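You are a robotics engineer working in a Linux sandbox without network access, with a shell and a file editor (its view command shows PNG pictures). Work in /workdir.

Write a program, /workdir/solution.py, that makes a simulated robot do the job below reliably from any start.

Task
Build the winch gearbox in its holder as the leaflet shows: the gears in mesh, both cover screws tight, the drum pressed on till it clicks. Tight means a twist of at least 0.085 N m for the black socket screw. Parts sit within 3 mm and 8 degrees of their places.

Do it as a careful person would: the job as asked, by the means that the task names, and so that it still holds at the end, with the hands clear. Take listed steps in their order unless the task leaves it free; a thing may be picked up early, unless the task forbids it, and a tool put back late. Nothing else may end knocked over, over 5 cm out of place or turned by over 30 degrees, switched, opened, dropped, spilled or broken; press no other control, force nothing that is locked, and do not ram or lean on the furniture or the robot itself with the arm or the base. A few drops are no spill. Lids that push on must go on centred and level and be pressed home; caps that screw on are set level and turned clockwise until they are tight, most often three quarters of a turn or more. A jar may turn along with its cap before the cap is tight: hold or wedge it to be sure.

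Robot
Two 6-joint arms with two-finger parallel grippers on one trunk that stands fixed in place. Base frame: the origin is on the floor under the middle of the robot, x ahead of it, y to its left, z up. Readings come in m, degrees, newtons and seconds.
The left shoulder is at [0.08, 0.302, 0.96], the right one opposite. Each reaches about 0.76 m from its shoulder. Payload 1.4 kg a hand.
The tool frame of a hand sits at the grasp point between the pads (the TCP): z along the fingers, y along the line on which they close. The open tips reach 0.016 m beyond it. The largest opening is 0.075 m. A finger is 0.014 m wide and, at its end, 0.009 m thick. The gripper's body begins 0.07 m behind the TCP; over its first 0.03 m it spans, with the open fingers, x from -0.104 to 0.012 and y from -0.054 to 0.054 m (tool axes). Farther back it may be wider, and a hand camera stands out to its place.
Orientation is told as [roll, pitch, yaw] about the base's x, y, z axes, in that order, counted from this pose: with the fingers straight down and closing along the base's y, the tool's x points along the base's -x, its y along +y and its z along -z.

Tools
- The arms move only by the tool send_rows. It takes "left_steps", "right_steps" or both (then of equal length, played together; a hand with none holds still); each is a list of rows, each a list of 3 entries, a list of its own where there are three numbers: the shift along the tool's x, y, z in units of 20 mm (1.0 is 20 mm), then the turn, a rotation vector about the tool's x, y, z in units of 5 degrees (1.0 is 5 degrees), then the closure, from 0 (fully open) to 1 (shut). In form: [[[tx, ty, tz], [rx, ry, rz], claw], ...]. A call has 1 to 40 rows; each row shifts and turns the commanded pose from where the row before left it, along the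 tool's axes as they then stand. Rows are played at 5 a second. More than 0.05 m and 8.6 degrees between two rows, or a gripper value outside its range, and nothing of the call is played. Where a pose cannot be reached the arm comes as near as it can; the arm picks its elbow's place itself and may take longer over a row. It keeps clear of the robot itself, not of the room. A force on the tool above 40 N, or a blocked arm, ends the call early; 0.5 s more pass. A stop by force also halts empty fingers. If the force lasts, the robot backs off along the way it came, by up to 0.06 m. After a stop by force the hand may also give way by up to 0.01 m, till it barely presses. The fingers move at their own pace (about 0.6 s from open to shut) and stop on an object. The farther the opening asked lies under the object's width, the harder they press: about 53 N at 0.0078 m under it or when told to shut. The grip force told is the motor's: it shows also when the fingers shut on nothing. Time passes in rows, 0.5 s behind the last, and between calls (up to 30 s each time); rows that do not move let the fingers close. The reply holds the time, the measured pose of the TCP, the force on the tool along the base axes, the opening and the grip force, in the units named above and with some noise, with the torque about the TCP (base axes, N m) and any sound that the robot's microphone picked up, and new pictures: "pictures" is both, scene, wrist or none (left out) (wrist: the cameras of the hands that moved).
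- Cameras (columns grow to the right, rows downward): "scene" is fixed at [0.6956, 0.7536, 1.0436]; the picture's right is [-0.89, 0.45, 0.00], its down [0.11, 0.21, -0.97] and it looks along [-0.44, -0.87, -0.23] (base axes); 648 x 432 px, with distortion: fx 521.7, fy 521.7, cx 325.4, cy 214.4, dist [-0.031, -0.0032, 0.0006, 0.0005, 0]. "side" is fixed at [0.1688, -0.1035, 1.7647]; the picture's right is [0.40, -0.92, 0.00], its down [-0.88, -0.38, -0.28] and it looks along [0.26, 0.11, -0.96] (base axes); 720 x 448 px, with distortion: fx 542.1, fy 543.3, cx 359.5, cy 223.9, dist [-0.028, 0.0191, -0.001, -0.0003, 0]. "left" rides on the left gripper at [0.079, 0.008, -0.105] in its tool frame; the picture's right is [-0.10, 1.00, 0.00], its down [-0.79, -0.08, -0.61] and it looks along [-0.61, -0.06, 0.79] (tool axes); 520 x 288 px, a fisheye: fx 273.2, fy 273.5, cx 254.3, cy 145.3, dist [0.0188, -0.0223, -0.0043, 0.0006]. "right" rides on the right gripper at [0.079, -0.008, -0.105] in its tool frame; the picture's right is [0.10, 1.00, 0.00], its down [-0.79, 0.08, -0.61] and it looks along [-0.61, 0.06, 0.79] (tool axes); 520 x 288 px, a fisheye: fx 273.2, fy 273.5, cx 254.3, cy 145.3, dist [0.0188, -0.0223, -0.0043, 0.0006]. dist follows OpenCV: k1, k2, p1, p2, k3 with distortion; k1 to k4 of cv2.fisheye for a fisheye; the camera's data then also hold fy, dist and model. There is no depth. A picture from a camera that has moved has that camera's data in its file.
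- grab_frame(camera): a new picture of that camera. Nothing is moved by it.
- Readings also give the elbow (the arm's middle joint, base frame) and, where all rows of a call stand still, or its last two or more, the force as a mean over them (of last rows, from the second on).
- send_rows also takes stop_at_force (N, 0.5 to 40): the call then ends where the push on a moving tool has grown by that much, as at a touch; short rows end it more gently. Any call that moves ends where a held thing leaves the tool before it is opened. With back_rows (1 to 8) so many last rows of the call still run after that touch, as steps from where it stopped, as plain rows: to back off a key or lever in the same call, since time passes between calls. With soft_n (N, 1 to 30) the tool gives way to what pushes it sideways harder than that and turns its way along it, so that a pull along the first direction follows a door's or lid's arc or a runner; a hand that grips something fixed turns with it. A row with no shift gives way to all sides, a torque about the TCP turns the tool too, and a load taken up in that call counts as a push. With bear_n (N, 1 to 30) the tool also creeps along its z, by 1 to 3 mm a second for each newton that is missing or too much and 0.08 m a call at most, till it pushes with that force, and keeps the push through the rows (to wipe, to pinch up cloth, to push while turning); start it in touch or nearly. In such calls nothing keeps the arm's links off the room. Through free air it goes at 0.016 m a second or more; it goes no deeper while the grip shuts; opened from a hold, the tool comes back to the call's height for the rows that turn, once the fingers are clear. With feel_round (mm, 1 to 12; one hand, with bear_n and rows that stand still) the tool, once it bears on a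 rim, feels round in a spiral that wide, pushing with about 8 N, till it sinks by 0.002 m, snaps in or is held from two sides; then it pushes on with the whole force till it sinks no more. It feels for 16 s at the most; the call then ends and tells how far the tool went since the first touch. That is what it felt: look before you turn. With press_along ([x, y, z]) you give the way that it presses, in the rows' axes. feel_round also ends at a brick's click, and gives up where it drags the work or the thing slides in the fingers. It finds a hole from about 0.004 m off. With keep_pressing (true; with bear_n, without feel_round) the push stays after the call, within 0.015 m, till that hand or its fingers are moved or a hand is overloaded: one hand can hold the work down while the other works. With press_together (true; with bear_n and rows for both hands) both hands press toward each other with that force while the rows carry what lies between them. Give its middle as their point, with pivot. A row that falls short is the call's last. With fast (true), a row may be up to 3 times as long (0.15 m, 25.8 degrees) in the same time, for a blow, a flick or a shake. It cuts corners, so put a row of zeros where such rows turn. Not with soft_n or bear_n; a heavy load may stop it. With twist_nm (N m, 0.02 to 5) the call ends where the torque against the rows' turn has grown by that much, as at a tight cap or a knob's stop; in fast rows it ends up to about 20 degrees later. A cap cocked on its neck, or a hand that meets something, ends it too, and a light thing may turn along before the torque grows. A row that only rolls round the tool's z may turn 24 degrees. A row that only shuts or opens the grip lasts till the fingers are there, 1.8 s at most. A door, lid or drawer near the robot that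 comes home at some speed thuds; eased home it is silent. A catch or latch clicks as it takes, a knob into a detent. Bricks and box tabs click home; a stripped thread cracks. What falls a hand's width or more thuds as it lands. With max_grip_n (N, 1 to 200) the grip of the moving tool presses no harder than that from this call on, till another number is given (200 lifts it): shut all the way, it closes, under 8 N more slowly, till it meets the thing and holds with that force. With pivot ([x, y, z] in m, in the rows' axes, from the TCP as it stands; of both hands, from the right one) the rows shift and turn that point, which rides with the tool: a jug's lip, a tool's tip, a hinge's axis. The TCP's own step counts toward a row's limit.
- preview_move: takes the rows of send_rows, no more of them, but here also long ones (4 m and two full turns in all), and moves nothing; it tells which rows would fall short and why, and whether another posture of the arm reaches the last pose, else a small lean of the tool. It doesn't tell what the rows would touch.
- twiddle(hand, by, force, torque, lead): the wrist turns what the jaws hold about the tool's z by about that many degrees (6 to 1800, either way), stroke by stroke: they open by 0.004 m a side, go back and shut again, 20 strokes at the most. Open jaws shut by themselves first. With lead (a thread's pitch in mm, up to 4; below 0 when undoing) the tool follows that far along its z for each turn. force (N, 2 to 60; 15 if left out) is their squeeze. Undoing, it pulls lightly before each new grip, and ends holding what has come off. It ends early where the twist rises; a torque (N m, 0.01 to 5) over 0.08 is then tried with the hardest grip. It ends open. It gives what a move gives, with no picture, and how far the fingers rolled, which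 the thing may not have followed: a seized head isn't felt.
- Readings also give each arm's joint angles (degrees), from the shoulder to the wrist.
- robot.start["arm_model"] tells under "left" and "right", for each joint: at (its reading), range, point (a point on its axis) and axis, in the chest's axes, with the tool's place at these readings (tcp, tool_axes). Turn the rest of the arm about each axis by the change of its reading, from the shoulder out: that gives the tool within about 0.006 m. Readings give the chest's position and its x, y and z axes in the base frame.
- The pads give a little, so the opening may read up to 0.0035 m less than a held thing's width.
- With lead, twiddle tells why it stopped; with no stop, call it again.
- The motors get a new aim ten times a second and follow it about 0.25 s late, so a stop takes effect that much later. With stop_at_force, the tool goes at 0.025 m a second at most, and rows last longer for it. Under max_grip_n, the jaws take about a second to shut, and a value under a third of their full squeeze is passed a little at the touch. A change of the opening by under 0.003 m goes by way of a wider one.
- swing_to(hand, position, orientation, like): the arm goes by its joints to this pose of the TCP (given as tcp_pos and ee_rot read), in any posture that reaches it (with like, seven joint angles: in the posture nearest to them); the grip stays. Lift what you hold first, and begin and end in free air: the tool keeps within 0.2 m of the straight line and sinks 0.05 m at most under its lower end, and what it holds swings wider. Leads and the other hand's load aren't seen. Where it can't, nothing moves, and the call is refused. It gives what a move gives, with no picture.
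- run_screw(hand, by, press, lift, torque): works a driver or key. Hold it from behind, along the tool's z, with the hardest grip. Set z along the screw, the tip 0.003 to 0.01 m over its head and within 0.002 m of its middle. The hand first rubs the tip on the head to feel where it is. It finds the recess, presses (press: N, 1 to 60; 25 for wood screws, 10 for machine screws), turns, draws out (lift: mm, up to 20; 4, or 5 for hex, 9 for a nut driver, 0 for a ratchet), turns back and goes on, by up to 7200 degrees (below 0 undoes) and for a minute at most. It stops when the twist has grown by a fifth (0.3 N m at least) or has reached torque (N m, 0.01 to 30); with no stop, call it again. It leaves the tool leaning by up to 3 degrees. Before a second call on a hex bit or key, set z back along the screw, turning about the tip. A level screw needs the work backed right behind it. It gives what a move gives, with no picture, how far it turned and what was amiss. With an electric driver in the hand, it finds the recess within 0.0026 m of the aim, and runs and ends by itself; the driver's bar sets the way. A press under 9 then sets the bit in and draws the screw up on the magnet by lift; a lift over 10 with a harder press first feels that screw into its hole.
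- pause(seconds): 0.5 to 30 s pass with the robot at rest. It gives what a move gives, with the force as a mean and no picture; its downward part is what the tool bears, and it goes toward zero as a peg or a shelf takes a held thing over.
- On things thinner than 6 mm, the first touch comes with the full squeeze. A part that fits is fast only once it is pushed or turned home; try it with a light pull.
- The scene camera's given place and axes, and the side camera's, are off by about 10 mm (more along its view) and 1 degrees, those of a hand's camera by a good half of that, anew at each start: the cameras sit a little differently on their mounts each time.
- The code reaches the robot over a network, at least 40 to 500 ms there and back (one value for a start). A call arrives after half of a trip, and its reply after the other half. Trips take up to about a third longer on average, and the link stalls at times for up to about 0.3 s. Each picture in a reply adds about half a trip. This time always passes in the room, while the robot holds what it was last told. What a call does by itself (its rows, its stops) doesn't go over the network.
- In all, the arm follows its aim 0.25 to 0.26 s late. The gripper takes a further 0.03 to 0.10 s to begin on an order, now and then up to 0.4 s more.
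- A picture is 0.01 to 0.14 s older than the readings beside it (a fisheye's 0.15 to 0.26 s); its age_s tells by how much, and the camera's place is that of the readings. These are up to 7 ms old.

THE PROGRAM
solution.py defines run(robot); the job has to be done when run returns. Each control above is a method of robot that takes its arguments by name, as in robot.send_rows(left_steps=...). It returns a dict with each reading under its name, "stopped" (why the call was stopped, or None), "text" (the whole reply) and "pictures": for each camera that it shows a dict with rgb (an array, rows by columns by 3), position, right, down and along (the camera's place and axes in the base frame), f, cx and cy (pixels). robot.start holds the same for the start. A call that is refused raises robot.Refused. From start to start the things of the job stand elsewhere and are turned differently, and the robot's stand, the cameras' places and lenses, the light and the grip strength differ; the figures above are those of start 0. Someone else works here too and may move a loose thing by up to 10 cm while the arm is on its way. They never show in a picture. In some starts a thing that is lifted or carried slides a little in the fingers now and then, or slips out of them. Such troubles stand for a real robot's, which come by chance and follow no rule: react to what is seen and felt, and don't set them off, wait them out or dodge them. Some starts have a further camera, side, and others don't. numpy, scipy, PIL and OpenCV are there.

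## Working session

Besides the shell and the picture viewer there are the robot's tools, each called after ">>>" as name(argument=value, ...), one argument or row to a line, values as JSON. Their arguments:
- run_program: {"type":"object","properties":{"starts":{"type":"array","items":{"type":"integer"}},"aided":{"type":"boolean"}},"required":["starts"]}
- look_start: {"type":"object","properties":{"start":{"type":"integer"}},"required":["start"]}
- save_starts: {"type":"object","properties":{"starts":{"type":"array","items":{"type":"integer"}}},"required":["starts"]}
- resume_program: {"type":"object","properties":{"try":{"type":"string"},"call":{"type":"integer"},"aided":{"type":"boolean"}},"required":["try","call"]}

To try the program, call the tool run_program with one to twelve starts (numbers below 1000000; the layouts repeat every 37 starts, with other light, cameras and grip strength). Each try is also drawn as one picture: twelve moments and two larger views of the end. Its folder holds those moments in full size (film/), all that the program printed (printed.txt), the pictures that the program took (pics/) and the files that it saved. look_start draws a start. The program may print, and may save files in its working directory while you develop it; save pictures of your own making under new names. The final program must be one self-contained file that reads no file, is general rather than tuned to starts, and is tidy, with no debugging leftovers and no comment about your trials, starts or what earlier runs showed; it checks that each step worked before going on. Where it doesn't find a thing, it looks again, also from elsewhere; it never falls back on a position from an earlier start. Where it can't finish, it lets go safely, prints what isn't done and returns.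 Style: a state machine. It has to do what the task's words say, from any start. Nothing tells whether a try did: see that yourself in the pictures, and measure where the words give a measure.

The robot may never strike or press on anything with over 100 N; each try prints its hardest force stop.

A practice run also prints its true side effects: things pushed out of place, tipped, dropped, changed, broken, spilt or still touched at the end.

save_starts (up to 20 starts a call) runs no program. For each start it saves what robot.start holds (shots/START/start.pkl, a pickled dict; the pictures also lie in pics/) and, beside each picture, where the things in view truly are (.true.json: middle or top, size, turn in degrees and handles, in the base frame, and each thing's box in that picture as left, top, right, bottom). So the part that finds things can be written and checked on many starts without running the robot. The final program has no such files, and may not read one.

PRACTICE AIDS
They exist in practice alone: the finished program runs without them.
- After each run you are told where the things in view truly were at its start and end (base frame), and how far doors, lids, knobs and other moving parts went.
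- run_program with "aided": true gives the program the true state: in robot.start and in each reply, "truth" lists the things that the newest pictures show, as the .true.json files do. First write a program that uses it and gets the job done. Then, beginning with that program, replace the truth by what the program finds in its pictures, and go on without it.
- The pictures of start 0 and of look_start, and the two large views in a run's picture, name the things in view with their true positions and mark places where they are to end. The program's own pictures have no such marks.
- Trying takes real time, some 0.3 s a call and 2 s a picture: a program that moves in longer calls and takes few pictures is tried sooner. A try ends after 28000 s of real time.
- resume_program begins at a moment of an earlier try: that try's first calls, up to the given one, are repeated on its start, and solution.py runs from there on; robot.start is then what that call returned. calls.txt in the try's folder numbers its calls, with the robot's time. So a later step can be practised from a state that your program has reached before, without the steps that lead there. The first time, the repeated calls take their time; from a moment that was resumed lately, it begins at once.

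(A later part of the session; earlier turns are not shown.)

```bash
cd /workdir && cat src/a_geom.py src/b_shot.py src/c_arm.py
```

```text
"""Builds the winch gearbox in its holder, in the order of the leaflet.

The hand cameras find their own place from the grid of the cutting mat, and
that corrects the arms' readings. Each part is found by its colour, measured
by its edges, carried on a path that is checked against a model of the table
top, put in by sight and touch, and looked at again before the next step.
Lengths are in metres, angles in degrees unless a name says otherwise.
"""
import collections
import copy
import functools
import itertools

import cv2
import numpy as np

MM = 0.001
TABLE = 0.740                       # height of the table top
MAT = TABLE + 0.5 * MM              # height of the cutting mat's face
GRID = 0.020                        # pitch of the lines on the mat
UP = np.array([0.0, 0.0, 1.0])
FINGERS_DOWN = np.diag([-1.0, 1.0, -1.0])
NEXT, LAST = np.array([1, 2, 0]), np.array([2, 0, 1])
HANDS = ('left', 'right')
SIDE = {'left': 1.0, 'right': -1.0}


class Trouble(Exception):
    """A step did not go as it should; the text says what was seen or felt."""


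# --------------------------------------------------------------------------
# Poses
# --------------------------------------------------------------------------

def norm(v):
    return np.sqrt(np.square(v).sum(-1))


def unit(v):
    return v / (norm(v)[..., None] + 1e-12)


def cross(a, b):
    return a.take(NEXT, -1) * b.take(LAST, -1) - a.take(LAST, -1) * b.take(NEXT, -1)


def turn(rotvec):
    return cv2.Rodrigues(np.asarray(rotvec, float))[0]


def rotvec(R):
    return cv2.Rodrigues(R)[0].ravel()


def angle_between(A, B):
    return np.degrees(np.arccos(np.clip((np.trace(A.T @ B) - 1) / 2, -1, 1)))


def wrap(angle, period=360.0):
    return (angle + period / 2) % period - period / 2


def spin(yaw):
    return turn(UP * np.radians(yaw))


def attitude(yaw, tilt, roll=0.0):
    """Tool axes: the fingers lean by tilt toward the heading yaw, and by roll to its left."""
    return spin(yaw) @ turn([np.radians(roll), 0, 0]) @ turn([0, -np.radians(tilt), 0]) @ FINGERS_DOWN


def at(xy, z):
    return np.array([xy[0], xy[1], z], float)


class Pose:
    """A frame: its origin p, and its axes as the columns of R."""

    def __init__(self, p, R=None):
        self.p = np.array(p, float)
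        self.R = np.eye(3) if R is None else np.array(R, float)

    def __matmul__(self, other):
        if isinstance(other, Pose):
            return Pose(self.p + self.R @ other.p, self.R @ other.R)
        return np.asarray(other) @ self.R.T + self.p

    def inv(self):
        return Pose(-self.R.T @ self.p, self.R.T)

    def shifted(self, shift):
        return Pose(self.p + shift, self.R)

    def nudged(self, step):
        """Turned about its origin by step[:3] (radians) and shifted by step[3:]."""
        return Pose(self.p + step[3:], turn(step[:3]) @ self.R)

    def minus(self, other):
        return np.concatenate([rotvec(self.R @ other.R.T), self.p - other.p])

    def toward(self, other, share):
        return self.nudged(other.minus(self) * share)

    @property
    def yaw(self):
        """Heading of a tool frame, told by its closing axis."""
        return np.degrees(np.arctan2(-self.R[0, 1], self.R[1, 1]))

    @property
    def tilt(self):
        return np.degrees(np.arctan2(-self.R[2, 0], -self.R[2, 2]))

    @property
    def roll(self):
        return np.degrees(np.arcsin(self.R[2, 1]))


# --------------------------------------------------------------------------
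# Pictures
# --------------------------------------------------------------------------

def sample(image, uv):
    return cv2.remap(image, uv[..., 0].astype(np.float32), uv[..., 1].astype(np.float32),
                     cv2.INTER_CUBIC, borderMode=cv2.BORDER_REPLICATE)


def disc(radius):
    return cv2.getStructuringElement(cv2.MORPH_ELLIPSE, (2 * radius + 1,) * 2)


def grown(mask, radius):
    change = cv2.dilate if radius > 0 else cv2.erode
    return change(mask.astype(np.uint8), disc(abs(radius))) > 0


def camera_pose(picture):
    u, _, v = np.linalg.svd(np.array([picture['right'], picture['down'], picture['along']]).T)
    return Pose(picture['position'], u @ v)


class Shot:
    """A picture of a hand camera, with its fisheye lens and its place."""

    def __init__(self, picture, pose):
        self.rgb = picture['rgb'].astype(np.float32)
        self.focal = np.array([picture['f'], picture.get('fy', picture['f'])])
        self.centre = np.array([picture['cx'], picture['cy']])
        self.dist = np.array(picture['dist'], float)
        self.pose = pose
        self.tool = None
        self.located = False
        self.hidden = np.zeros(self.rgb.shape[:2], bool)
        self.mat_colour = np.array([62.0, 104.0, 92.0])

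    def labels(self):
        mat = mat_mask(self.rgb) & ~self.hidden
        if mat.sum() > 3000:
            self.mat_colour = np.median(self.rgb[mat], 0)
        return colour_labels(self.rgb, self.mat_colour)

    def coloured(self, names, crop=np.s_[:]):
        return np.array([name in names for name in COLOURS])[self.labels[crop]] & ~self.hidden[crop]

    def bend(self, theta):
        k, t = self.dist, theta * theta
        return 1 + t * (k[0] + t * (k[1] + t * (k[2] + t * k[3])))

    def project(self, points):
        local = (np.asarray(points) - self.pose.p) @ self.pose.R
        r = norm(local[..., :2]) + 1e-12
        theta = np.minimum(np.arctan2(r, local[..., 2]), 1.4)
        return local[..., :2] * (theta * self.bend(theta) / r)[..., None] * self.focal + self.centre

    def rays(self, uv):
        """Directions in the camera's own axes."""
        m = (np.asarray(uv, float) - self.centre) / self.focal
        theta = r = norm(m) + 1e-12
        for _ in range(6):
            theta = r / self.bend(theta)
        return np.concatenate([m * (np.sin(theta) / r)[..., None], np.cos(theta)[..., None]], -1)

    def on_level(self, uv, z):
        d = self.rays(uv) @ self.pose.R.T
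        return self.pose.p + d * ((z - self.pose.p[2]) / np.minimum(d[..., 2], -0.02))[..., None]

    def shows(self, uv, margin=3):
        """Which pixels lie in the picture and not behind the gripper."""
        h, w = self.hidden.shape
        u, v = np.rint(uv[..., 0]).astype(int), np.rint(uv[..., 1]).astype(int)
        inside = (u >= margin) & (u < w - margin) & (v >= margin) & (v < h - margin)
        return inside & ~self.hidden[np.clip(v, 0, h - 1), np.clip(u, 0, w - 1)]

    def paint(self, solids):
        """Mask of convex solids, each given by points on it."""
        mask = np.zeros(self.hidden.shape, np.uint8)
        for points in solids:
            hull = cv2.convexHull(np.rint(self.project(points) * 8).astype(np.int32))
            cv2.fillConvexPoly(mask, hull, 1, shift=3)
        return mask > 0

    def across(self, points, tangents):
        """Pixels of points on edges, and the directions across those edges."""
        uv = self.project(points)
        along = unit(self.project(points + tangents * 1e-4) - uv)
        return uv, np.c_[along[:, 1], -along[:, 0]]

    def edges(self, uv, normals, reach, image=None, sign=0):
        """Offset along each normal to the clearest edge within reach, and its contrast."""
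        image = self.rgb if image is None else image
        t = np.arange(-reach - 1, reach + 1.01, 0.5)
        line = uv[:, None] + normals[:, None] * t[None, :, None]
        aside = np.c_[-normals[:, 1], normals[:, 0]][:, None]
        strip = sum(sample(image, line + aside * a) for a in (-0.8, 0, 0.8)) / 3
        step = (strip[:, 2:] - strip[:, :-2]).reshape(len(uv), len(t) - 2, -1)
        size = norm(step) * (step.sum(2) * np.reshape(sign, (-1, 1)) >= 0)
        i = np.argmax(size[:, 1:-1] * np.exp(-(t[2:-2] / reach) ** 2 / 2), 1) + 1
        a, b, c = (size[np.arange(len(i)), i + k] for k in (-1, 0, 1))
        peak = np.clip((a - c) / np.minimum(a - 2 * b + c, -1e-6), -1, 1) / 4
        return t[1:-1][i] + peak, b * (b >= a) * (b >= c)


def mat_mask(rgb):
    r, g, b = cv2.split(cv2.GaussianBlur(rgb, (0, 0), 1.0) + 2)
    return (g > 1.15 * r) & (g > 0.93 * b) & (g > 30) & (b > 0.55 * g)


# Colours relative to the mat's: log of red over green, log of blue over green, log of the
# brightness; then how much each of these varies.
COLOURS = {
    'mat': (0.03, 0.00, 0.00, 0.08, 0.04, 0.35),
    'table': (0.62, -0.14, 0.40, 0.07, 0.06, 0.35),
    'beech': (0.69, -0.31, 0.25, 0.06, 0.08, 0.45),
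    'glass': (0.26, 0.12, 0.12, 0.07, 0.035, 0.20),
    'white': (0.46, 0.07, 0.55, 0.07, 0.05, 0.50),
    'grey': (0.46, 0.17, -0.25, 0.07, 0.06, 0.25),
    'black': (0.30, 0.12, -1.30, 0.25, 0.15, 0.42),
    'bronze': (0.75, -0.70, -0.10, 0.13, 0.28, 0.60),
    'orange': (1.07, -0.60, 0.00, 0.12, 0.25, 0.50),
    'red': (1.45, 0.07, -0.10, 0.20, 0.10, 0.50),
    'blue': (0.05, 0.80, 0.00, 0.14, 0.15, 0.50),
    'purple': (0.69, 0.66, 0.30, 0.10, 0.17, 0.45),
}


def colour_labels(rgb, mat_colour):
    """For each pixel, the number of the likeliest of COLOURS."""
    r, g, b = cv2.split(np.log((cv2.GaussianBlur(rgb, (0, 0), 0.7) + 3) / np.float32(mat_colour + 3)))
    features = (r - g, b - g, (r + g + b) / 3)
    costs = [sum(((f - c[k]) / c[k + 3]) ** 2 + 2 * np.log(c[k + 3]) for k, f in enumerate(features))
             for c in COLOURS.values()]
    return np.argmin(costs, 0).astype(np.uint8)


def grid_points(shot):
    """Pixels on the mat's lines, and the directions across those lines."""
    on_mat = grown(mat_mask(shot.rgb) & ~shot.hidden, -3)
    on_mat[:3] = on_mat[-3:] = on_mat[:, :3] = on_mat[:, -3:] = False
    light = cv2.GaussianBlur(np.log(shot.rgb @ np.float32([0.4, 0.4, 0.2]) + 8), (0, 0), 1.1)
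    gx, gy, xx, yy, xy = (cv2.Sobel(light, cv2.CV_32F, a, b) / (8 if a + b == 1 else 4)
                          for a, b in ((1, 0), (0, 1), (2, 0), (0, 2), (1, 1)))
    half = np.hypot((xx - yy) / 2, xy)
    sharp, flat = (xx + yy) / 2 - half, (xx + yy) / 2 + half
    angle = np.arctan2(-2 * xy, yy - xx) / 2
    t = -(gx * np.cos(angle) + gy * np.sin(angle)) / np.minimum(sharp, -1e-6)
    du, dv = t * np.cos(angle), t * np.sin(angle)
    ridge = on_mat & (sharp < -0.006) & (abs(du) < 0.55) & (abs(dv) < 0.55) & (abs(flat) < -0.6 * sharp)
    weight = np.where(on_mat & (sharp < 0), sharp * sharp, 0)
    c, s = (cv2.GaussianBlur(weight * f(2 * angle), (0, 0), 1.8)[ridge] for f in (np.cos, np.sin))
    v, u = np.nonzero(ridge)
    angle = np.arctan2(s, c) / 2
    return np.c_[u + du[ridge], v + dv[ridge]], np.c_[np.cos(angle), np.sin(angle)]


def locate_on_grid(shot, sigma):
    """The camera's pose that puts the mat's lines on multiples of GRID, and its covariance.

    sigma is how far off shot.pose may be (three radians, three metres). The fit starts on a
    patch and grows from there. None if the lines do not agree on a pose.
    """
    uv, normals = grid_points(shot)
    prior = shot.pose
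    spots = shot.on_level(uv, MAT)
    run = unit(shot.on_level(uv + normals[:, ::-1] * [-1, 1], MAT) - spots)
    keep = (norm(spots - prior.p) < 0.4) & (unit(spots - prior.p)[:, 2] < -0.3) & (abs(run).max(1) > 0.93)
    if keep.sum() < 120:
        return None
    uv, normals, spots, run = uv[keep], normals[keep], spots[keep], run[keep]
    rays, axis = shot.rays(uv), (abs(run[:, 0]) > abs(run[:, 1])).astype(int)
    rows = np.arange(len(uv))
    pixel = abs((shot.on_level(uv + normals, MAT) - spots)[rows, axis]) + 1e-5
    stiffness = np.diag(1 / np.square(sigma))

    seeds = spots[::max(1, len(spots) // 60)]
    patches = norm(spots[None] - seeds[:, None]) < 0.035
    waves = np.array([(patches & (axis == k)) @ np.exp(2j * np.pi * spots[:, k] / GRID) for k in (0, 1)])
    merit = abs(waves).min(0)
    best = None
    for _ in range(5):
        seed = np.argmax(merit)
        merit[norm(seeds - seeds[seed]) < 0.04] *= 0.3
        pose = prior.shifted(at(-np.angle(waves[:, seed]) * GRID / 2 / np.pi, 0))
        away = norm(spots - seeds[seed])
        for radius in (35, 35, 45, 55, 70, 85, 100, 130, 170, 220, 500, 999, 999, 999, 999):
            d = rays @ pose.R.T
            arm = d * ((MAT - pose.p[2]) / d[:, 2])[:, None]
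            miss = wrap((pose.p + arm)[rows, axis], GRID) / pixel
            slope = np.eye(3)[axis] - np.outer(d[rows, axis] / d[:, 2], UP)
            J = np.c_[cross(arm, slope), slope] / pixel[:, None]
            scale = 0.7 if radius == 999 else np.maximum(2 * MM / pixel, 0.7)
            weight = (away < radius * MM) / (1 + (miss / scale) ** 2) ** 2
            H = (J.T * weight) @ J + stiffness
            pose = pose.nudged(-np.linalg.solve(H, J.T @ (weight * miss) + stiffness @ pose.minus(prior)))
        share = np.mean(abs(miss) < 0.7)
        if best is None or share > best[0]:
            best = share, pose, np.linalg.inv(H)
        if share > 0.8:
            break
    share, pose, covariance = best
    if share < 0.6:
        return None
    return pose.shifted(at(-np.round((pose.p - prior.p) / GRID) * GRID, 0)), covariance


# --------------------------------------------------------------------------
# The gripper's shape, in the tool frame
# --------------------------------------------------------------------------

OPENING = 0.075
TIP = 12.5 * MM                     # how far the fingertips reach beyond the TCP
BACK = 7 * MM                       # the fingers' face toward the camera
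FINGER_Z = np.array([12.5, 4.5, -3.5, -11.5, -19.5, -33.5, -48.5, -59, -72]) * MM
FINGER_THICK = np.array([2.06, 3.47, 4.92, 6.23, 9.05, 15.0, 21.2, 26, 27]) * MM
FINGER_FRONT = np.array([[7, -0.7, 12.5], [-3.5, -0.66, 12.5], [-13.85, -0.48, 2.5], [-22.5, -0.12, -7.5],
                         [-31.4, 0.54, -17.5], [-40.8, 1.2, -27.5], [-68, 2, -47], [-104, 3, -57],
                         [-104, 3, -72]]) * MM


def finger_outline(width):
    """Points and tangents on the outline of both open fingers, as their camera sees it."""
    def outer(z):
        return np.c_[np.full(len(z), BACK), np.interp(-z, -FINGER_Z, FINGER_THICK), z]

    def front(s):
        return np.array([np.interp(s, range(len(FINGER_FRONT)), c) for c in FINGER_FRONT.T]).T

    z, s = np.linspace(11, -48, 30) * MM, np.linspace(0.2, 5, 25)
    points = np.r_[outer(z), front(s), [[BACK, 0.7 * MM, TIP]] * 3] + [0, width / 2, 0]
    tangents = unit(np.r_[outer(z - MM) - outer(z + MM), front(s - 0.05) - front(s + 0.05), [[0, 1, 0]] * 3])
    return np.r_[points, points * [1, -1, 1]], np.r_[tangents, -tangents * [1, -1, 1]]


def finger_sections(width):
    """The four corners of each finger at each height of FINGER_Z."""
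    front = np.interp(-FINGER_Z, -FINGER_FRONT[1:, 2], FINGER_FRONT[1:, 0])
    one = np.array([[[x, width / 2 + y, z] for x in (BACK, f) for y in (-0.6 * MM, t)]
                    for z, t, f in zip(FINGER_Z, FINGER_THICK, front)])
    return one, one * [1, -1, 1]


def gripper_mask(shot, tool, width):
    solids = [tool @ finger[k:k + 2].reshape(-1, 3)
              for finger in finger_sections(width) for k in range(len(FINGER_Z) - 1)]
    solids += [tool @ np.array([[x, y + dy, z] for x in (0.012, -0.104) for dy in (0, 0.02)
                                for z in (-0.064, -0.09)]) for y in np.arange(-0.07, 0.06, 0.02)]
    return grown(shot.paint(solids), 2)


def camera_on_tool(pictures, nominal, width):
    """Where the camera truly sits on the tool, from the fingers' outline in its pictures."""
    points, tangents = finger_outline(width)
    shots = [Shot(picture, nominal) for picture in pictures]
    view = shots[0]
    light = np.mean([cv2.GaussianBlur(np.log(s.rgb.max(2) + 10), (0, 0), 2) for s in shots], 0)

    def contrast(shift):
        view.pose = nominal.shifted(shift)
        uv, normals = view.across(points, tangents)
        outside, inside = sample(light, np.stack([uv + 3 * normals, uv - 3 * normals]))
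        return np.clip(outside - inside, -0.4, 0.4).sum()

    steps = np.arange(-12, 13) * 2 * MM
    shifts = np.stack(np.meshgrid(steps, steps[4:-4], steps), -1).reshape(-1, 3)
    pose = nominal.shifted(max(shifts[norm(shifts) < 0.028], key=contrast))
    stiffness = np.diag(1 / np.square([0.007] * 3 + [0.008] * 3))
    for reach in (6, 4, 3, 2, 2, 2):
        view.pose = pose
        uv, normals = view.across(points, tangents)
        J = np.zeros((len(uv), 6))
        for k in range(6):
            view.pose = pose.nudged(np.eye(6)[k] * 1e-5)
            J[:, k] = ((view.project(points) - uv) * normals).sum(1) / 1e-5
        H, g = stiffness.copy(), -stiffness @ pose.minus(nominal)
        for shot in shots:
            offset, strength = shot.edges(uv, normals, reach, sign=1)
            weight = np.clip(strength / 20, 0, 1) ** 2 / (1 + (offset * 4 / reach) ** 2) * 8 / len(shots)
            H += (J.T * weight) @ J
            g += J.T @ (weight * offset)
        pose = pose.nudged(np.linalg.solve(H, g))
    return pose


# --------------------------------------------------------------------------
# The arms
# --------------------------------------------------------------------------

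UPPER_ARM, FOREARM, WRIST_LINK = 0.264, 0.2522, 0.074
WRIST_IN_TOOL = np.array([-0.044, 0.0, -0.1663])
ELBOW_CRANK = 13.76
BEAM_CORNER = np.array([0.142, 0.833])      # x and z of the front top edge of the robot's trunk
HAND_BALLS = np.array([[85, 0, -115, 38], [-12, 23, -50, 47], [-12, -23, -50, 47]]) * MM
SQUARES = np.array([[i, j, 0] for i in range(-2, 3) for j in range(-2, 3)]) * GRID


def arm_base(hand):
    return np.array([0.06, 0.3 * SIDE[hand], 0.96])


def posture(hand, pose):
    """Points on the six joint axes, those axes, and how far the pose is within reach.

    The last is a length: the least of what is left of the arm's stretch, of the room before
    the trunk and of the joints' ranges, with a degree counted as two millimetres.
    """
    base, wrist, fingers = arm_base(hand), pose @ WRIST_IN_TOOL, pose.R[:, 2]
    out = unit(at(wrist - base, 0))
    pitch = np.array([-out[1], out[0], 0.0])
    link = unit(fingers - pitch * (fingers @ pitch))
    shoulder, knuckle = base + 0.02 * out, wrist - WRIST_LINK * link
    span = norm(knuckle - shoulder)
    reach = min(span, UPPER_ARM + FOREARM - 1e-5)
    upper = (np.arctan2((knuckle - shoulder) @ out, knuckle[2] - shoulder[2])
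             - np.arccos(min(1, (UPPER_ARM ** 2 + reach ** 2 - FOREARM ** 2) / (2 * UPPER_ARM * reach))))
    bend = np.arccos((reach ** 2 - UPPER_ARM ** 2 - FOREARM ** 2) / (2 * UPPER_ARM * FOREARM))
    elbow = shoulder + UPPER_ARM * (np.sin(upper) * out + np.cos(upper) * UP)
    swivel = cross(pitch, link)
    elbow_angle = np.degrees(bend) + ELBOW_CRANK
    wrist_angle = wrap(np.degrees(np.arctan2(link @ out, link[2]) - upper) - elbow_angle)
    roll_angle = np.degrees(np.arccos(np.clip(swivel @ pose.R[:, 0], -1, 1)))
    beam = norm(np.maximum((pose @ HAND_BALLS[:, :3])[:, ::2] - BEAM_CORNER, 0)) - HAND_BALLS[:, 3]
    spare = min(UPPER_ARM + FOREARM - span, beam.min(),
                2 * MM * min(170 - elbow_angle, 88 - abs(wrist_angle), 118 - roll_angle))
    return (np.array([base, shoulder, elbow, knuckle, wrist, wrist]),
            np.array([UP, pitch, pitch, pitch, swivel, fingers]), spare)


class Correction:
    """Maps the pose that an arm reads to its true pose over the mat; learnt from pictures.

    Its terms are six joint offsets, the sag of four joints under their load, and a small
    turn and shift of the tool and a shift of the base.
    """
    MEAN = np.r_[np.zeros(6), np.radians([0.02, 0.15, 0.5, 0.4]), np.zeros(9)]
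    SIGMA = np.r_[np.radians([0.5, 0.5, 0.8, 1.6, 1.5, 1.5, 0.03, 0.12, 0.2, 0.3, 0.35, 0.35, 0.35]),
                  np.array([1.5, 1.5, 1.5, 20, 20, 2]) * MM]
    MASSES = np.array([1.0, 1.0, 0.45, 0.4, 0.7])
    SCATTER = np.diag(np.square(np.r_[np.radians([0.28] * 3), [1.0 * MM] * 3]))

    def __init__(self, hand):
        self.hand = hand
        self.terms = self.MEAN.copy()
        self.covariance = np.diag(self.SIGMA ** 2)
        self.latest = None

    def model(self, read):
        """The true pose by the terms alone, and how it changes with them."""
        points, axes, _ = posture(self.hand, read)
        centres = np.array([(points[1] + points[2]) / 2, (points[2] + points[3]) / 2,
                            0.3 * points[3] + 0.7 * points[4], points[4], read @ np.array([-0.04, 0, -0.1])])
        moments = (cross(UP, axes[1:5, None]) * (centres - points[1:5, None])).sum(2)
        loads = -9.81 * np.triu(moments) @ self.MASSES
        angles = self.terms[:6] + np.r_[0, self.terms[6:10] * loads, 0]
        pose = read @ Pose(self.terms[13:16], turn(self.terms[10:13]))
        for point, axis, angle in zip(points[::-1], axes[::-1], angles[::-1]):
            R = turn(axis * angle)
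            pose = Pose(point - R @ point, R) @ pose
        joints = np.r_[axes.T, cross(axes, pose.p - points).T]
        tool = np.kron(np.eye(2), pose.R)
        return pose.shifted(self.terms[16:]), np.c_[joints, joints[:, 1:5] * loads, tool, np.eye(6)[:, 3:]]

    def true(self, read):
        pose = self.model(read)[0]
        if self.latest is None:
            return pose
        where, rest = self.latest
        away = norm(read.p - where.p) + angle_between(read.R, where.R) * 2 * MM
        return pose.nudged(rest * np.exp(-(away / 0.06) ** 2))

    def read(self, true, rounds=4):
        """The reading at which the tool truly has this pose."""
        pose = true
        for _ in range(rounds):
            pose = pose.nudged(true.minus(self.true(pose)))
        return pose

    def doubt(self, read):
        J = self.model(read)[1]
        return J @ self.covariance @ J.T + self.SCATTER

    def learn(self, read, seen, covariance):
        """Takes in a pose that is known but for whole squares of the grid; None if it can't be."""
        pose, J = self.model(read)
        spread = J @ self.covariance @ J.T + self.SCATTER + covariance
        misses = np.array([seen.shifted(shift).minus(pose) for shift in SQUARES])
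        surprises = (misses * np.linalg.solve(spread, misses.T).T).sum(1)
        best = surprises.argmin()
        if surprises[best] > 250:
            return None
        gain = self.covariance @ J.T @ np.linalg.inv(spread * max(1, surprises[best] / 15))
        self.terms = self.terms + gain @ misses[best]
        self.covariance = self.covariance - gain @ J @ self.covariance
        seen = seen.shifted(SQUARES[best])
        self.latest = read, seen.minus(self.model(read)[0])
        return seen


class Arm:
    """One arm with its gripper and camera. All poses given to it and by it are true poses."""

    def __init__(self, robot, hand):
        self.robot, self.hand = robot, hand
        self.correction = Correction(hand)
        self.reply = robot.start
        self.aim = self.reading()
        self.claw = 0.0
        picture = robot.start['pictures'][hand]
        self.nominal = self.reading().inv() @ camera_pose(picture)
        self.nominal.p = np.array([0.079, 0.008 * SIDE[hand], -0.105])
        self.mount = None

    def value(self, name):
        return self.reply[f'{self.hand}_{name}']

    def reading(self):
        about_x, about_y, about_z = (turn(v) for v in np.diag(np.radians(self.value('ee_rot'))))
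        return Pose(self.value('tcp_pos'), about_z @ about_y @ about_x @ FINGERS_DOWN)

    @property
    def pose(self):
        return self.correction.true(self.reading())

    @property
    def width(self):
        return self.value('gripper_width')

    @property
    def force(self):
        return np.array(self.reply.get(f'{self.hand}_mean force', self.value('wrist_force')))

    def spare(self, pose, rise=0.0):
        """How far a pose is within reach, and the one so much above it."""
        read = self.correction.read(pose, 1)
        return min(posture(self.hand, read.shifted(UP * z))[2] for z in {0.0, rise})

    def rows(self, start, goal, step, swing=8.0):
        """Rows that lead straight from one commanded pose to another."""
        local = start.inv() @ goal
        twist = rotvec(local.R)
        count = int(np.ceil(max(norm(local.p) / step, np.degrees(norm(twist)) / swing, 1e-6)))
        return [[(turn(-twist * k / count) @ local.p / count / 0.02).tolist(),
                 (np.degrees(twist) / count / 5).tolist(), self.claw] for k in range(count)]

    def still(self, count):
        return [[[0, 0, 0], [0, 0, 0], self.claw]] * count

    def send(self, rows, aim=None, **options):
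        """Plays rows. aim is where they leave the command, if they all run as told."""
        for k in range(0, len(rows), 40):
            self.reply = self.robot.send_rows(**{f'{self.hand}_steps': rows[k:k + 40]}, **options)
            if self.reply['stopped']:
                break
        lost = aim is None or self.reply['stopped'] or 'out of reach' in self.reply['text']
        self.aim = self.reading() if lost else aim
        return self.reply

    def move(self, *poses, step=0.03, settle=0, **options):
        """Goes through the poses on straight lines, in free air."""
        rows, aim = [], self.aim
        for pose in poses:
            goal = self.correction.read(pose)
            rows += self.rows(aim, goal, step)
            aim = goal
        reply = self.send(rows + self.still(settle), aim, **options)
        now = self.reading()
        self.aim = self.aim.toward(now, 0.2 if norm(self.aim.p - now.p) < 4 * MM else 0.8)
        return reply

    def shift(self, way, step=2 * MM, settle=0, **options):
        """Goes on by this way from where the command stands."""
        now = self.reading()
        true = self.correction.true(now)
        aim = self.aim.nudged(self.correction.read(true.shifted(way)).minus(now))
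        return self.send(self.rows(self.aim, aim, step) + self.still(settle), aim, **options)

    def wiggle(self, point, yaws, sink=0.0, **options):
        """Turns through these angles about the upright line through a point, sinking at the start."""
        now = self.reading()
        true = self.correction.true(now)
        rows, aim = [], self.aim
        for count, yaw in enumerate(yaws, 1):
            pose = Pose(point + spin(yaw) @ (true.p - point) - UP * sink * min(1, count / 3), spin(yaw) @ true.R)
            goal = self.aim.nudged(self.correction.read(pose).minus(now))
            rows += self.rows(aim, goal, 0.01)
            aim = goal
        return self.send(rows, aim, **options)

    def trim(self, pose, within=0.5 * MM, tries=3):
        """Takes out what the joints' friction has left of the way to the pose."""
        goal = self.correction.read(pose)
        for _ in range(tries):
            miss = goal.minus(self.reading())
            if norm(miss[3:]) < within and norm(miss[:3]) < np.radians(0.7):
                break
            aim = self.aim.nudged(miss * np.r_[[0.5] * 3, [0.8] * 3])
            self.send(self.rows(self.aim, aim, 0.01), aim)
            self.aim = aim

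    def set_opening(self, width, **options):
        self.claw = float(np.clip(1 - width / OPENING, 0, 1))
        return self.send(self.still(2), self.aim, **options)

    def snap(self):
        return self.robot.grab_frame(camera=self.hand)['pictures'][self.hand]

    def look(self, picture=None):
        """A picture with the camera's true pose. What it tells is learnt by the correction."""
        picture = picture or self.snap()
        read = camera_pose(picture) @ self.nominal.inv()
        tool = self.correction.true(read)
        shot = Shot(picture, tool @ self.mount)
        shot.hidden = gripper_mask(shot, tool, self.width)
        lever = np.eye(6)
        lever[3:, :3] = cross(np.eye(3), shot.pose.p - tool.p).T
        doubt = lever @ self.correction.doubt(read) @ lever.T
        found = locate_on_grid(shot, 2.5 * np.sqrt(np.diag(doubt)))
        back = np.linalg.inv(lever)
        seen = found and self.correction.learn(read, found[0] @ self.mount.inv(), back @ found[1] @ back.T)
        shot.located = seen is not None
        shot.tool = seen or tool
        shot.pose = shot.tool @ self.mount
        return shot
```

```bash
cd /workdir && cat src/d_shapes.py src/e_relief.py
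```

```text
# --------------------------------------------------------------------------
# The shapes of the parts, and fitting them to pictures
# --------------------------------------------------------------------------

CORNERS = np.array([[-1, -1], [-1, 1], [1, 1], [1, -1]])


def ring(radius, z, count=24, centre=(0.0, 0.0)):
    """Points and tangents on a level circle."""
    a = np.arange(count) * 2 * np.pi / count
    return (at(centre, z) + radius * np.c_[np.cos(a), np.sin(a), 0 * a], np.c_[-np.sin(a), np.cos(a), 0 * a])


def line(a, b, count=8):
    """Points and tangents on a straight edge, without its ends."""
    a, b = np.array(a, float), np.array(b, float)
    return a + (b - a) * np.linspace(0.1, 0.9, count)[:, None], np.tile(unit(b - a), (count, 1))


def box(half, low, high, centre=(0.0, 0.0)):
    """The corners of an upright box."""
    return np.array([at(centre + corner * half, z) for corner in CORNERS for z in (low, high)])


def joined(edges):
    return np.concatenate([e[0] for e in edges]), np.concatenate([e[1] for e in edges])


class Round:
    """A part that is round about its upright axis, given in millimetres from its foot.

    steps are its cylinders (radius, bottom, top); teeth reach beyond those named in toothed.
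    """

    def __init__(self, steps, bore=0.0, toothed=()):
        self.steps = np.array(steps, float) * MM
        self.bore = bore * MM
        self.outer = self.steps.copy()
        self.outer[list(toothed), 0] += 1.5 * MM
        self.height = self.steps[-1, 2]
        self.radius = self.outer[:, 0].max()

    def outline(self, eye):
        """The edges seen from eye, all in the part's own frame."""
        edges = [ring(self.bore, self.height)] if self.bore else []
        for r, low, high in self.steps:
            edges += [ring(r, z, 24 if r < 0.012 else 48) for z in (low, high)]
            for side in (-1, 1):
                a = np.arctan2(eye[1], eye[0]) + side * np.arccos(min(1, r / norm(eye[:2])))
                flank = r * np.array([np.cos(a), np.sin(a)])
                edges.append(line(at(flank, low), at(flank, high), 1 + int((high - low) / (1.2 * MM))))
        points, tangents = joined(edges)
        d = eye - points
        seen = np.ones(len(points), bool)
        for r, low, high in self.steps:
            t0, t1 = np.sort([(z - points[:, 2]) / d[:, 2] for z in (low + 0.05 * MM, high - 0.05 * MM)], 0)
            t0 = np.maximum(t0, 0)
            t = np.clip(-(points * d)[:, :2].sum(1) / norm(d[:, :2]) ** 2, t0, t1)
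            seen &= (t1 <= t0) | (norm((points + t[:, None] * d)[:, :2]) > r - 0.05 * MM)
        return points[seen], tangents[seen]

    def solids(self):
        """Points on each of its cylinders."""
        return [np.r_[ring(r, low)[0], ring(r, high)[0]] for r, low, high in self.outer]

    def skin(self):
        return np.concatenate(self.solids() + [np.zeros((1, 3))])


# The case, in a frame on the table under its middle; its length runs along y.
CASE_HALF = np.array([27, 66]) * MM
FLOOR, POST_TOP = 16 * MM, 42 * MM
POST_HALF, POST_SPAN = 14 * MM, np.array([51, 65]) * MM
IN, MID, OUT = 38 * MM, 8 * MM, -22 * MM
SCREW_HOLES = (58 * MM, -58 * MM)
CASE_SOLIDS = [box(CASE_HALF, 4 * MM, FLOOR)] + [
    box((POST_HALF, np.ptp(POST_SPAN) / 2), FLOOR, POST_TOP, (0, s * POST_SPAN.mean())) for s in (-1, 1)]
HOLDER = box((37 * MM, 87 * MM), 0, 12 * MM)

# The block with the shafts and the key, and the cover's rest, in frames of the same kind.
BLOCK_HALF, BLOCK_TOP, HOLE_FLOOR = np.array([26, 104]) * MM, 24 * MM, 8 * MM
BLOCK_HOLES, KEY_HOLE = np.array([85, 51, 17, -17, -51]) * MM, -85 * MM
BLOCK = box(BLOCK_HALF, 0, BLOCK_TOP)
KEY_HANDLE = box((34 * MM, 8 * MM), 78 * MM, 94 * MM, (0, KEY_HOLE))
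REST_TOP = 10 * MM
REST_BARS = [box((32 * MM, 5 * MM), 0, REST_TOP, (0, y)) for y in (-43 * MM, 43 * MM)]


class Cover:
    """The clear plate, in a frame under its middle with the case's axes."""
    height = 6 * MM
    radius = norm(CASE_HALF)

    def outline(self, eye):
        edges = [ring(3.3 * MM, self.height, 12, (0, y)) for y in (IN, MID, OUT) + SCREW_HOLES]
        for a, b in zip(CORNERS * CASE_HALF, np.roll(CORNERS, 1, 0) * CASE_HALF):
            facing = (eye[:2] - a) @ (a + b) > 0
            edges.append(line(at(a, self.height * (not facing)), at(b, self.height * (not facing)),
                              int(norm(a - b) / (2.5 * MM))))
        return joined(edges)

    def solids(self):
        return [box(CASE_HALF, 0, self.height)]

    def skin(self):
        return np.array([at(CASE_HALF * (x, y), 0) for x in np.linspace(-1, 1, 5) for y in np.linspace(-1, 1, 11)])


SHAPES = {
    'bush': Round([(5.7, 0, 8), (8.4, 8, 13.5)], bore=3.1),
    'short shaft': Round([(3, 0, 43)]),
    'long shaft': Round([(3, 0, 58)]),
    'spacer': Round([(5.5, 0, 9)], bore=3.2),
    'orange gear': Round([(22.5, 0, 9), (7.5, 9, 18)], bore=3.1, toothed=(0, 1)),
    'pinion': Round([(7.5, 0, 9), (5.4, 9, 18)], bore=3.0, toothed=(0,)),
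    'blue gear': Round([(22.5, 0, 9)], bore=3.1, toothed=(0,)),
    'cover': Cover(),
    'screw': Round([(2.8, 0, 10), (4.8, 10, 16)]),
    'drum': Round([(15, 0, 2), (8.5, 2, 20), (15, 20, 22)]),
}


def case_outline(eye):
    w = CASE_HALF[0]
    edges = [ring(6 * MM, FLOOR, centre=(0, y)) for y in (IN, MID, OUT)]
    edges += [ring(2.75 * MM, POST_TOP, 16, (0, y)) for y in SCREW_HOLES]
    for s in (-1, 1):
        edges.append(line([s * w, -0.05, FLOOR], [s * w, 0.05, FLOOR], 30))
        for y in POST_SPAN * s:
            edges.append(line([-POST_HALF, y, POST_TOP], [POST_HALF, y, POST_TOP], 12))
        for x in (-POST_HALF, POST_HALF):
            edges.append(line([x, s * POST_SPAN[0], POST_TOP], [x, s * POST_SPAN[1], POST_TOP]))
    return joined(edges)


def block_outline(eye):
    corners = [at(corner * BLOCK_HALF, BLOCK_TOP) for corner in CORNERS]
    edges = [line(a, b, int(norm(a - b) / (4 * MM))) for a, b in zip(corners, np.roll(corners, 1, 0))]
    return joined(edges + [ring(3.3 * MM, BLOCK_TOP, 12, (0, y)) for y in BLOCK_HOLES])


def above(shape, level):
    """The outline of a shape without what lies under a level of its own frame."""
    def outline(eye):
        points, tangents = shape.outline(eye)
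        return points[points[:, 2] >= level], tangents[points[:, 2] >= level]
    return outline


def freedom(turns=(0, 0, 0), shifts=(0, 0, 0), axes=np.eye(3)):
    """Covariance of a pose that may be off by these degrees and millimetres along the axes."""
    B = np.kron(np.eye(2), axes)
    return B @ np.diag(np.square(np.r_[np.radians(turns), np.array(shifts) * MM] + 1e-6)) @ B.T


def align(shot, outline, pose, covariance, search=0):
    """The pose that lays an outline on the picture's edges, and the share of it found there.

    With search, the best of the shifts up to that many sigmas is taken as the start.
    """
    def edges_at(pose):
        points, tangents = outline(pose.inv() @ shot.pose.p)
        points = pose @ points
        uv, normals = shot.across(points, tangents @ pose.R.T)
        seen = shot.shows(uv)
        points, uv, normals = points[seen], uv[seen], normals[seen]
        slope = np.array([((shot.project(points + d * 1e-5) - uv) * normals).sum(1) for d in np.eye(3)]).T / 1e-5
        return uv, normals, np.c_[cross(points - pose.p, slope), slope]

    prior, stiffness = pose, np.linalg.inv(covariance)
    uv, normals, J = edges_at(pose)
    if len(uv) < 12:
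        return pose, 0.0
    if search:
        pose = pose.shifted(best_shift(shot, pose, outline, covariance[3:, 3:] * search ** 2))
    for reach in (3, 2, 1.5, 1.5):
        uv, normals, J = edges_at(pose)
        if len(uv) < 12:
            return pose, 0.0
        offset, contrast = shot.edges(uv, normals, reach)
        weight = 4 * np.clip(contrast / 12, 0, 1) ** 2 / (1 + (offset * 3 / reach) ** 2) ** 2
        H = (J.T * weight) @ J + stiffness
        pose = pose.nudged(np.linalg.solve(H, J.T @ (weight * offset) - stiffness @ pose.minus(prior)))
    return pose, float(np.mean((abs(offset) < 0.7) * np.clip(contrast / 10, 0, 1)))


def best_shift(shot, pose, outline, spread):
    """The shift within the ellipsoid spread at which the outline meets the most contrast."""
    points, tangents = outline(pose.inv() @ shot.pose.p)
    points = pose @ points
    normals = shot.across(points, tangents @ pose.R.T)[1]
    sizes, axes = np.linalg.eigh(spread)
    pixel = norm(pose.p - shot.pose.p) / shot.focal[0]
    counts = np.minimum(np.ceil(np.sqrt(sizes[1:]) / pixel / 1.2), 14).astype(int)
    grid = np.stack(np.meshgrid(*(np.linspace(-1, 1, 2 * n + 1) for n in counts)), -1).reshape(-1, 2)
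    grid = grid[norm(grid) <= 1]
    shifts = (grid * np.sqrt(sizes[1:])) @ axes[:, 1:].T
    uv = shot.project(points + shifts[:, None])
    contrast = norm(sample(shot.rgb, uv + normals) - sample(shot.rgb, uv - normals))
    merit = (np.sqrt(np.minimum(contrast, 60)) * shot.shows(uv)).mean(1)
    return shifts[np.argmax(merit * (1 - 0.1 * norm(grid) ** 2))]
# --------------------------------------------------------------------------
# Room for the gripper
# --------------------------------------------------------------------------

# What each finger touches with: boxes of (lower end, upper end, front, thickness), tool frame.
FINGER_BOXES = np.array([[15.8, 4.3, -6.5, 9.3], [4.3, -11.2, -33, 10.3], [-11.2, -13.4, -33, 16],
                         [-13.4, -33, -54, 18.3], [-33, -47, -83, 24], [-47, -70, -104, 27]]) * MM
HEEL = np.array([7.5, 0, 15.8]) * MM        # the fingertips' corner toward the camera
TOE = np.array([-6.5, 0, 15.8]) * MM        # and the one away from it
BODY_BOXES = np.array([[[-104, -54, -100], [12, 54, -70]], [[-80, -36, -200], [-8, 36, -100]],
                       [[0, -14, -135], [80, 14, -112]], [[68, -24, -142], [95, 24, -100]],
                       [[95, -24, -142], [110, 24, -112]]]) * MM


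def box_skin(low, high, step):
    """Points on the faces of a box."""
    counts = np.ceil((np.array(high) - low) / step).astype(int) + 1
    index = np.indices(counts).reshape(3, -1).T
    index = index[((index == 0) | (index == counts - 1)).any(1)]
    return low + index * (np.array(high) - low) / (counts - 1)


@functools.lru_cache(maxsize=None)
def gripper_skin(width):
    """Points on the gripper at this opening."""
    half = width / 2
    finger = [box_skin([front, half, top], [HEEL[0], half + thick, end], 4 * MM if end > -0.02 else 7 * MM)
              for end, top, front, thick in FINGER_BOXES]
    finger = np.concatenate(finger)
    return np.concatenate([finger, finger * [1, -1, 1]] + [box_skin(*b, 9 * MM) for b in BODY_BOXES])


@functools.lru_cache(maxsize=None)
def headroom(width):
    """The room that each point of gripper_skin is to keep under it."""
    return np.interp(-gripper_skin(width)[:, 2], np.array([-5, -4, 30, 70]) * MM, np.array([0, 1.5, 3, 8]) * MM)


def tips_at(point, R):
    """The tool's pose with the fingertips' lowest corner level with point, and their pads over it."""
    tilt = Pose(point, R).tilt
    corner, ahead = (HEEL, 1) if tilt > -1 else (TOE, -1)
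    return Pose(point + cross(UP, R[:, 1]) * ahead * np.interp(abs(tilt), (0, 20), (6.5, 4)) * MM - R @ corner, R)


class Relief:
    """The height of everything on the table, in cells of a millimetre."""
    CORNER, SIZE = np.array([0.0, -0.55]), (900, 1150)
    MARGINS = (1, 2, 3, 5, 8, 12)

    def __init__(self, ground, solids):
        """ground is a coarser map of heights in millimetres; solids are sets of points."""
        heights = cv2.resize(ground, self.SIZE[::-1], interpolation=cv2.INTER_NEAREST)
        layer = np.zeros_like(heights)
        for points in sorted(solids, key=lambda points: points[:, 2].max()):
            cells = np.rint((points[:, :2] - self.CORNER)[:, ::-1] / MM * 8).astype(np.int32)
            cv2.fillConvexPoly(layer, cv2.convexHull(cells), round((points[:, 2].max() - TABLE) / MM), shift=3)
        self.layers = {m: cv2.dilate(np.maximum(heights, layer), disc(m)) for m in self.MARGINS}

    def under(self, points, margin):
        cells = np.rint((points[..., :2] - self.CORNER) / MM).astype(int)
        rows, columns = (np.clip(cells[..., k], 0, self.SIZE[k] - 1) for k in (0, 1))
        return TABLE + self.layers[margin][rows, columns] * MM

    def room(self, pose, *widths):
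        """Millimetres that the gripper has to its sides at this pose, at each opening; 0 if none."""
        points = pose @ np.concatenate([gripper_skin(w) for w in widths])
        points[:, 2] -= np.concatenate([headroom(w) for w in widths])
        room = 0
        for margin in self.MARGINS:
            if (points[:, 2] < self.under(points, margin)).any():
                break
            room = margin
        return room

    def lift(self, points):
        """How far the points have to rise to pass over everything."""
        return (self.under(points, self.MARGINS[-1]) - points[..., 2]).max()

    def seen(self, eye, points):
        """The share of the points to which the eye has a clear line."""
        way = np.arange(6, 90, 3)[:, None, None] * MM
        lines = points + unit(eye - points) * way
        return np.mean((lines[..., 2] > self.under(lines, 1) - MM).all(0))
```

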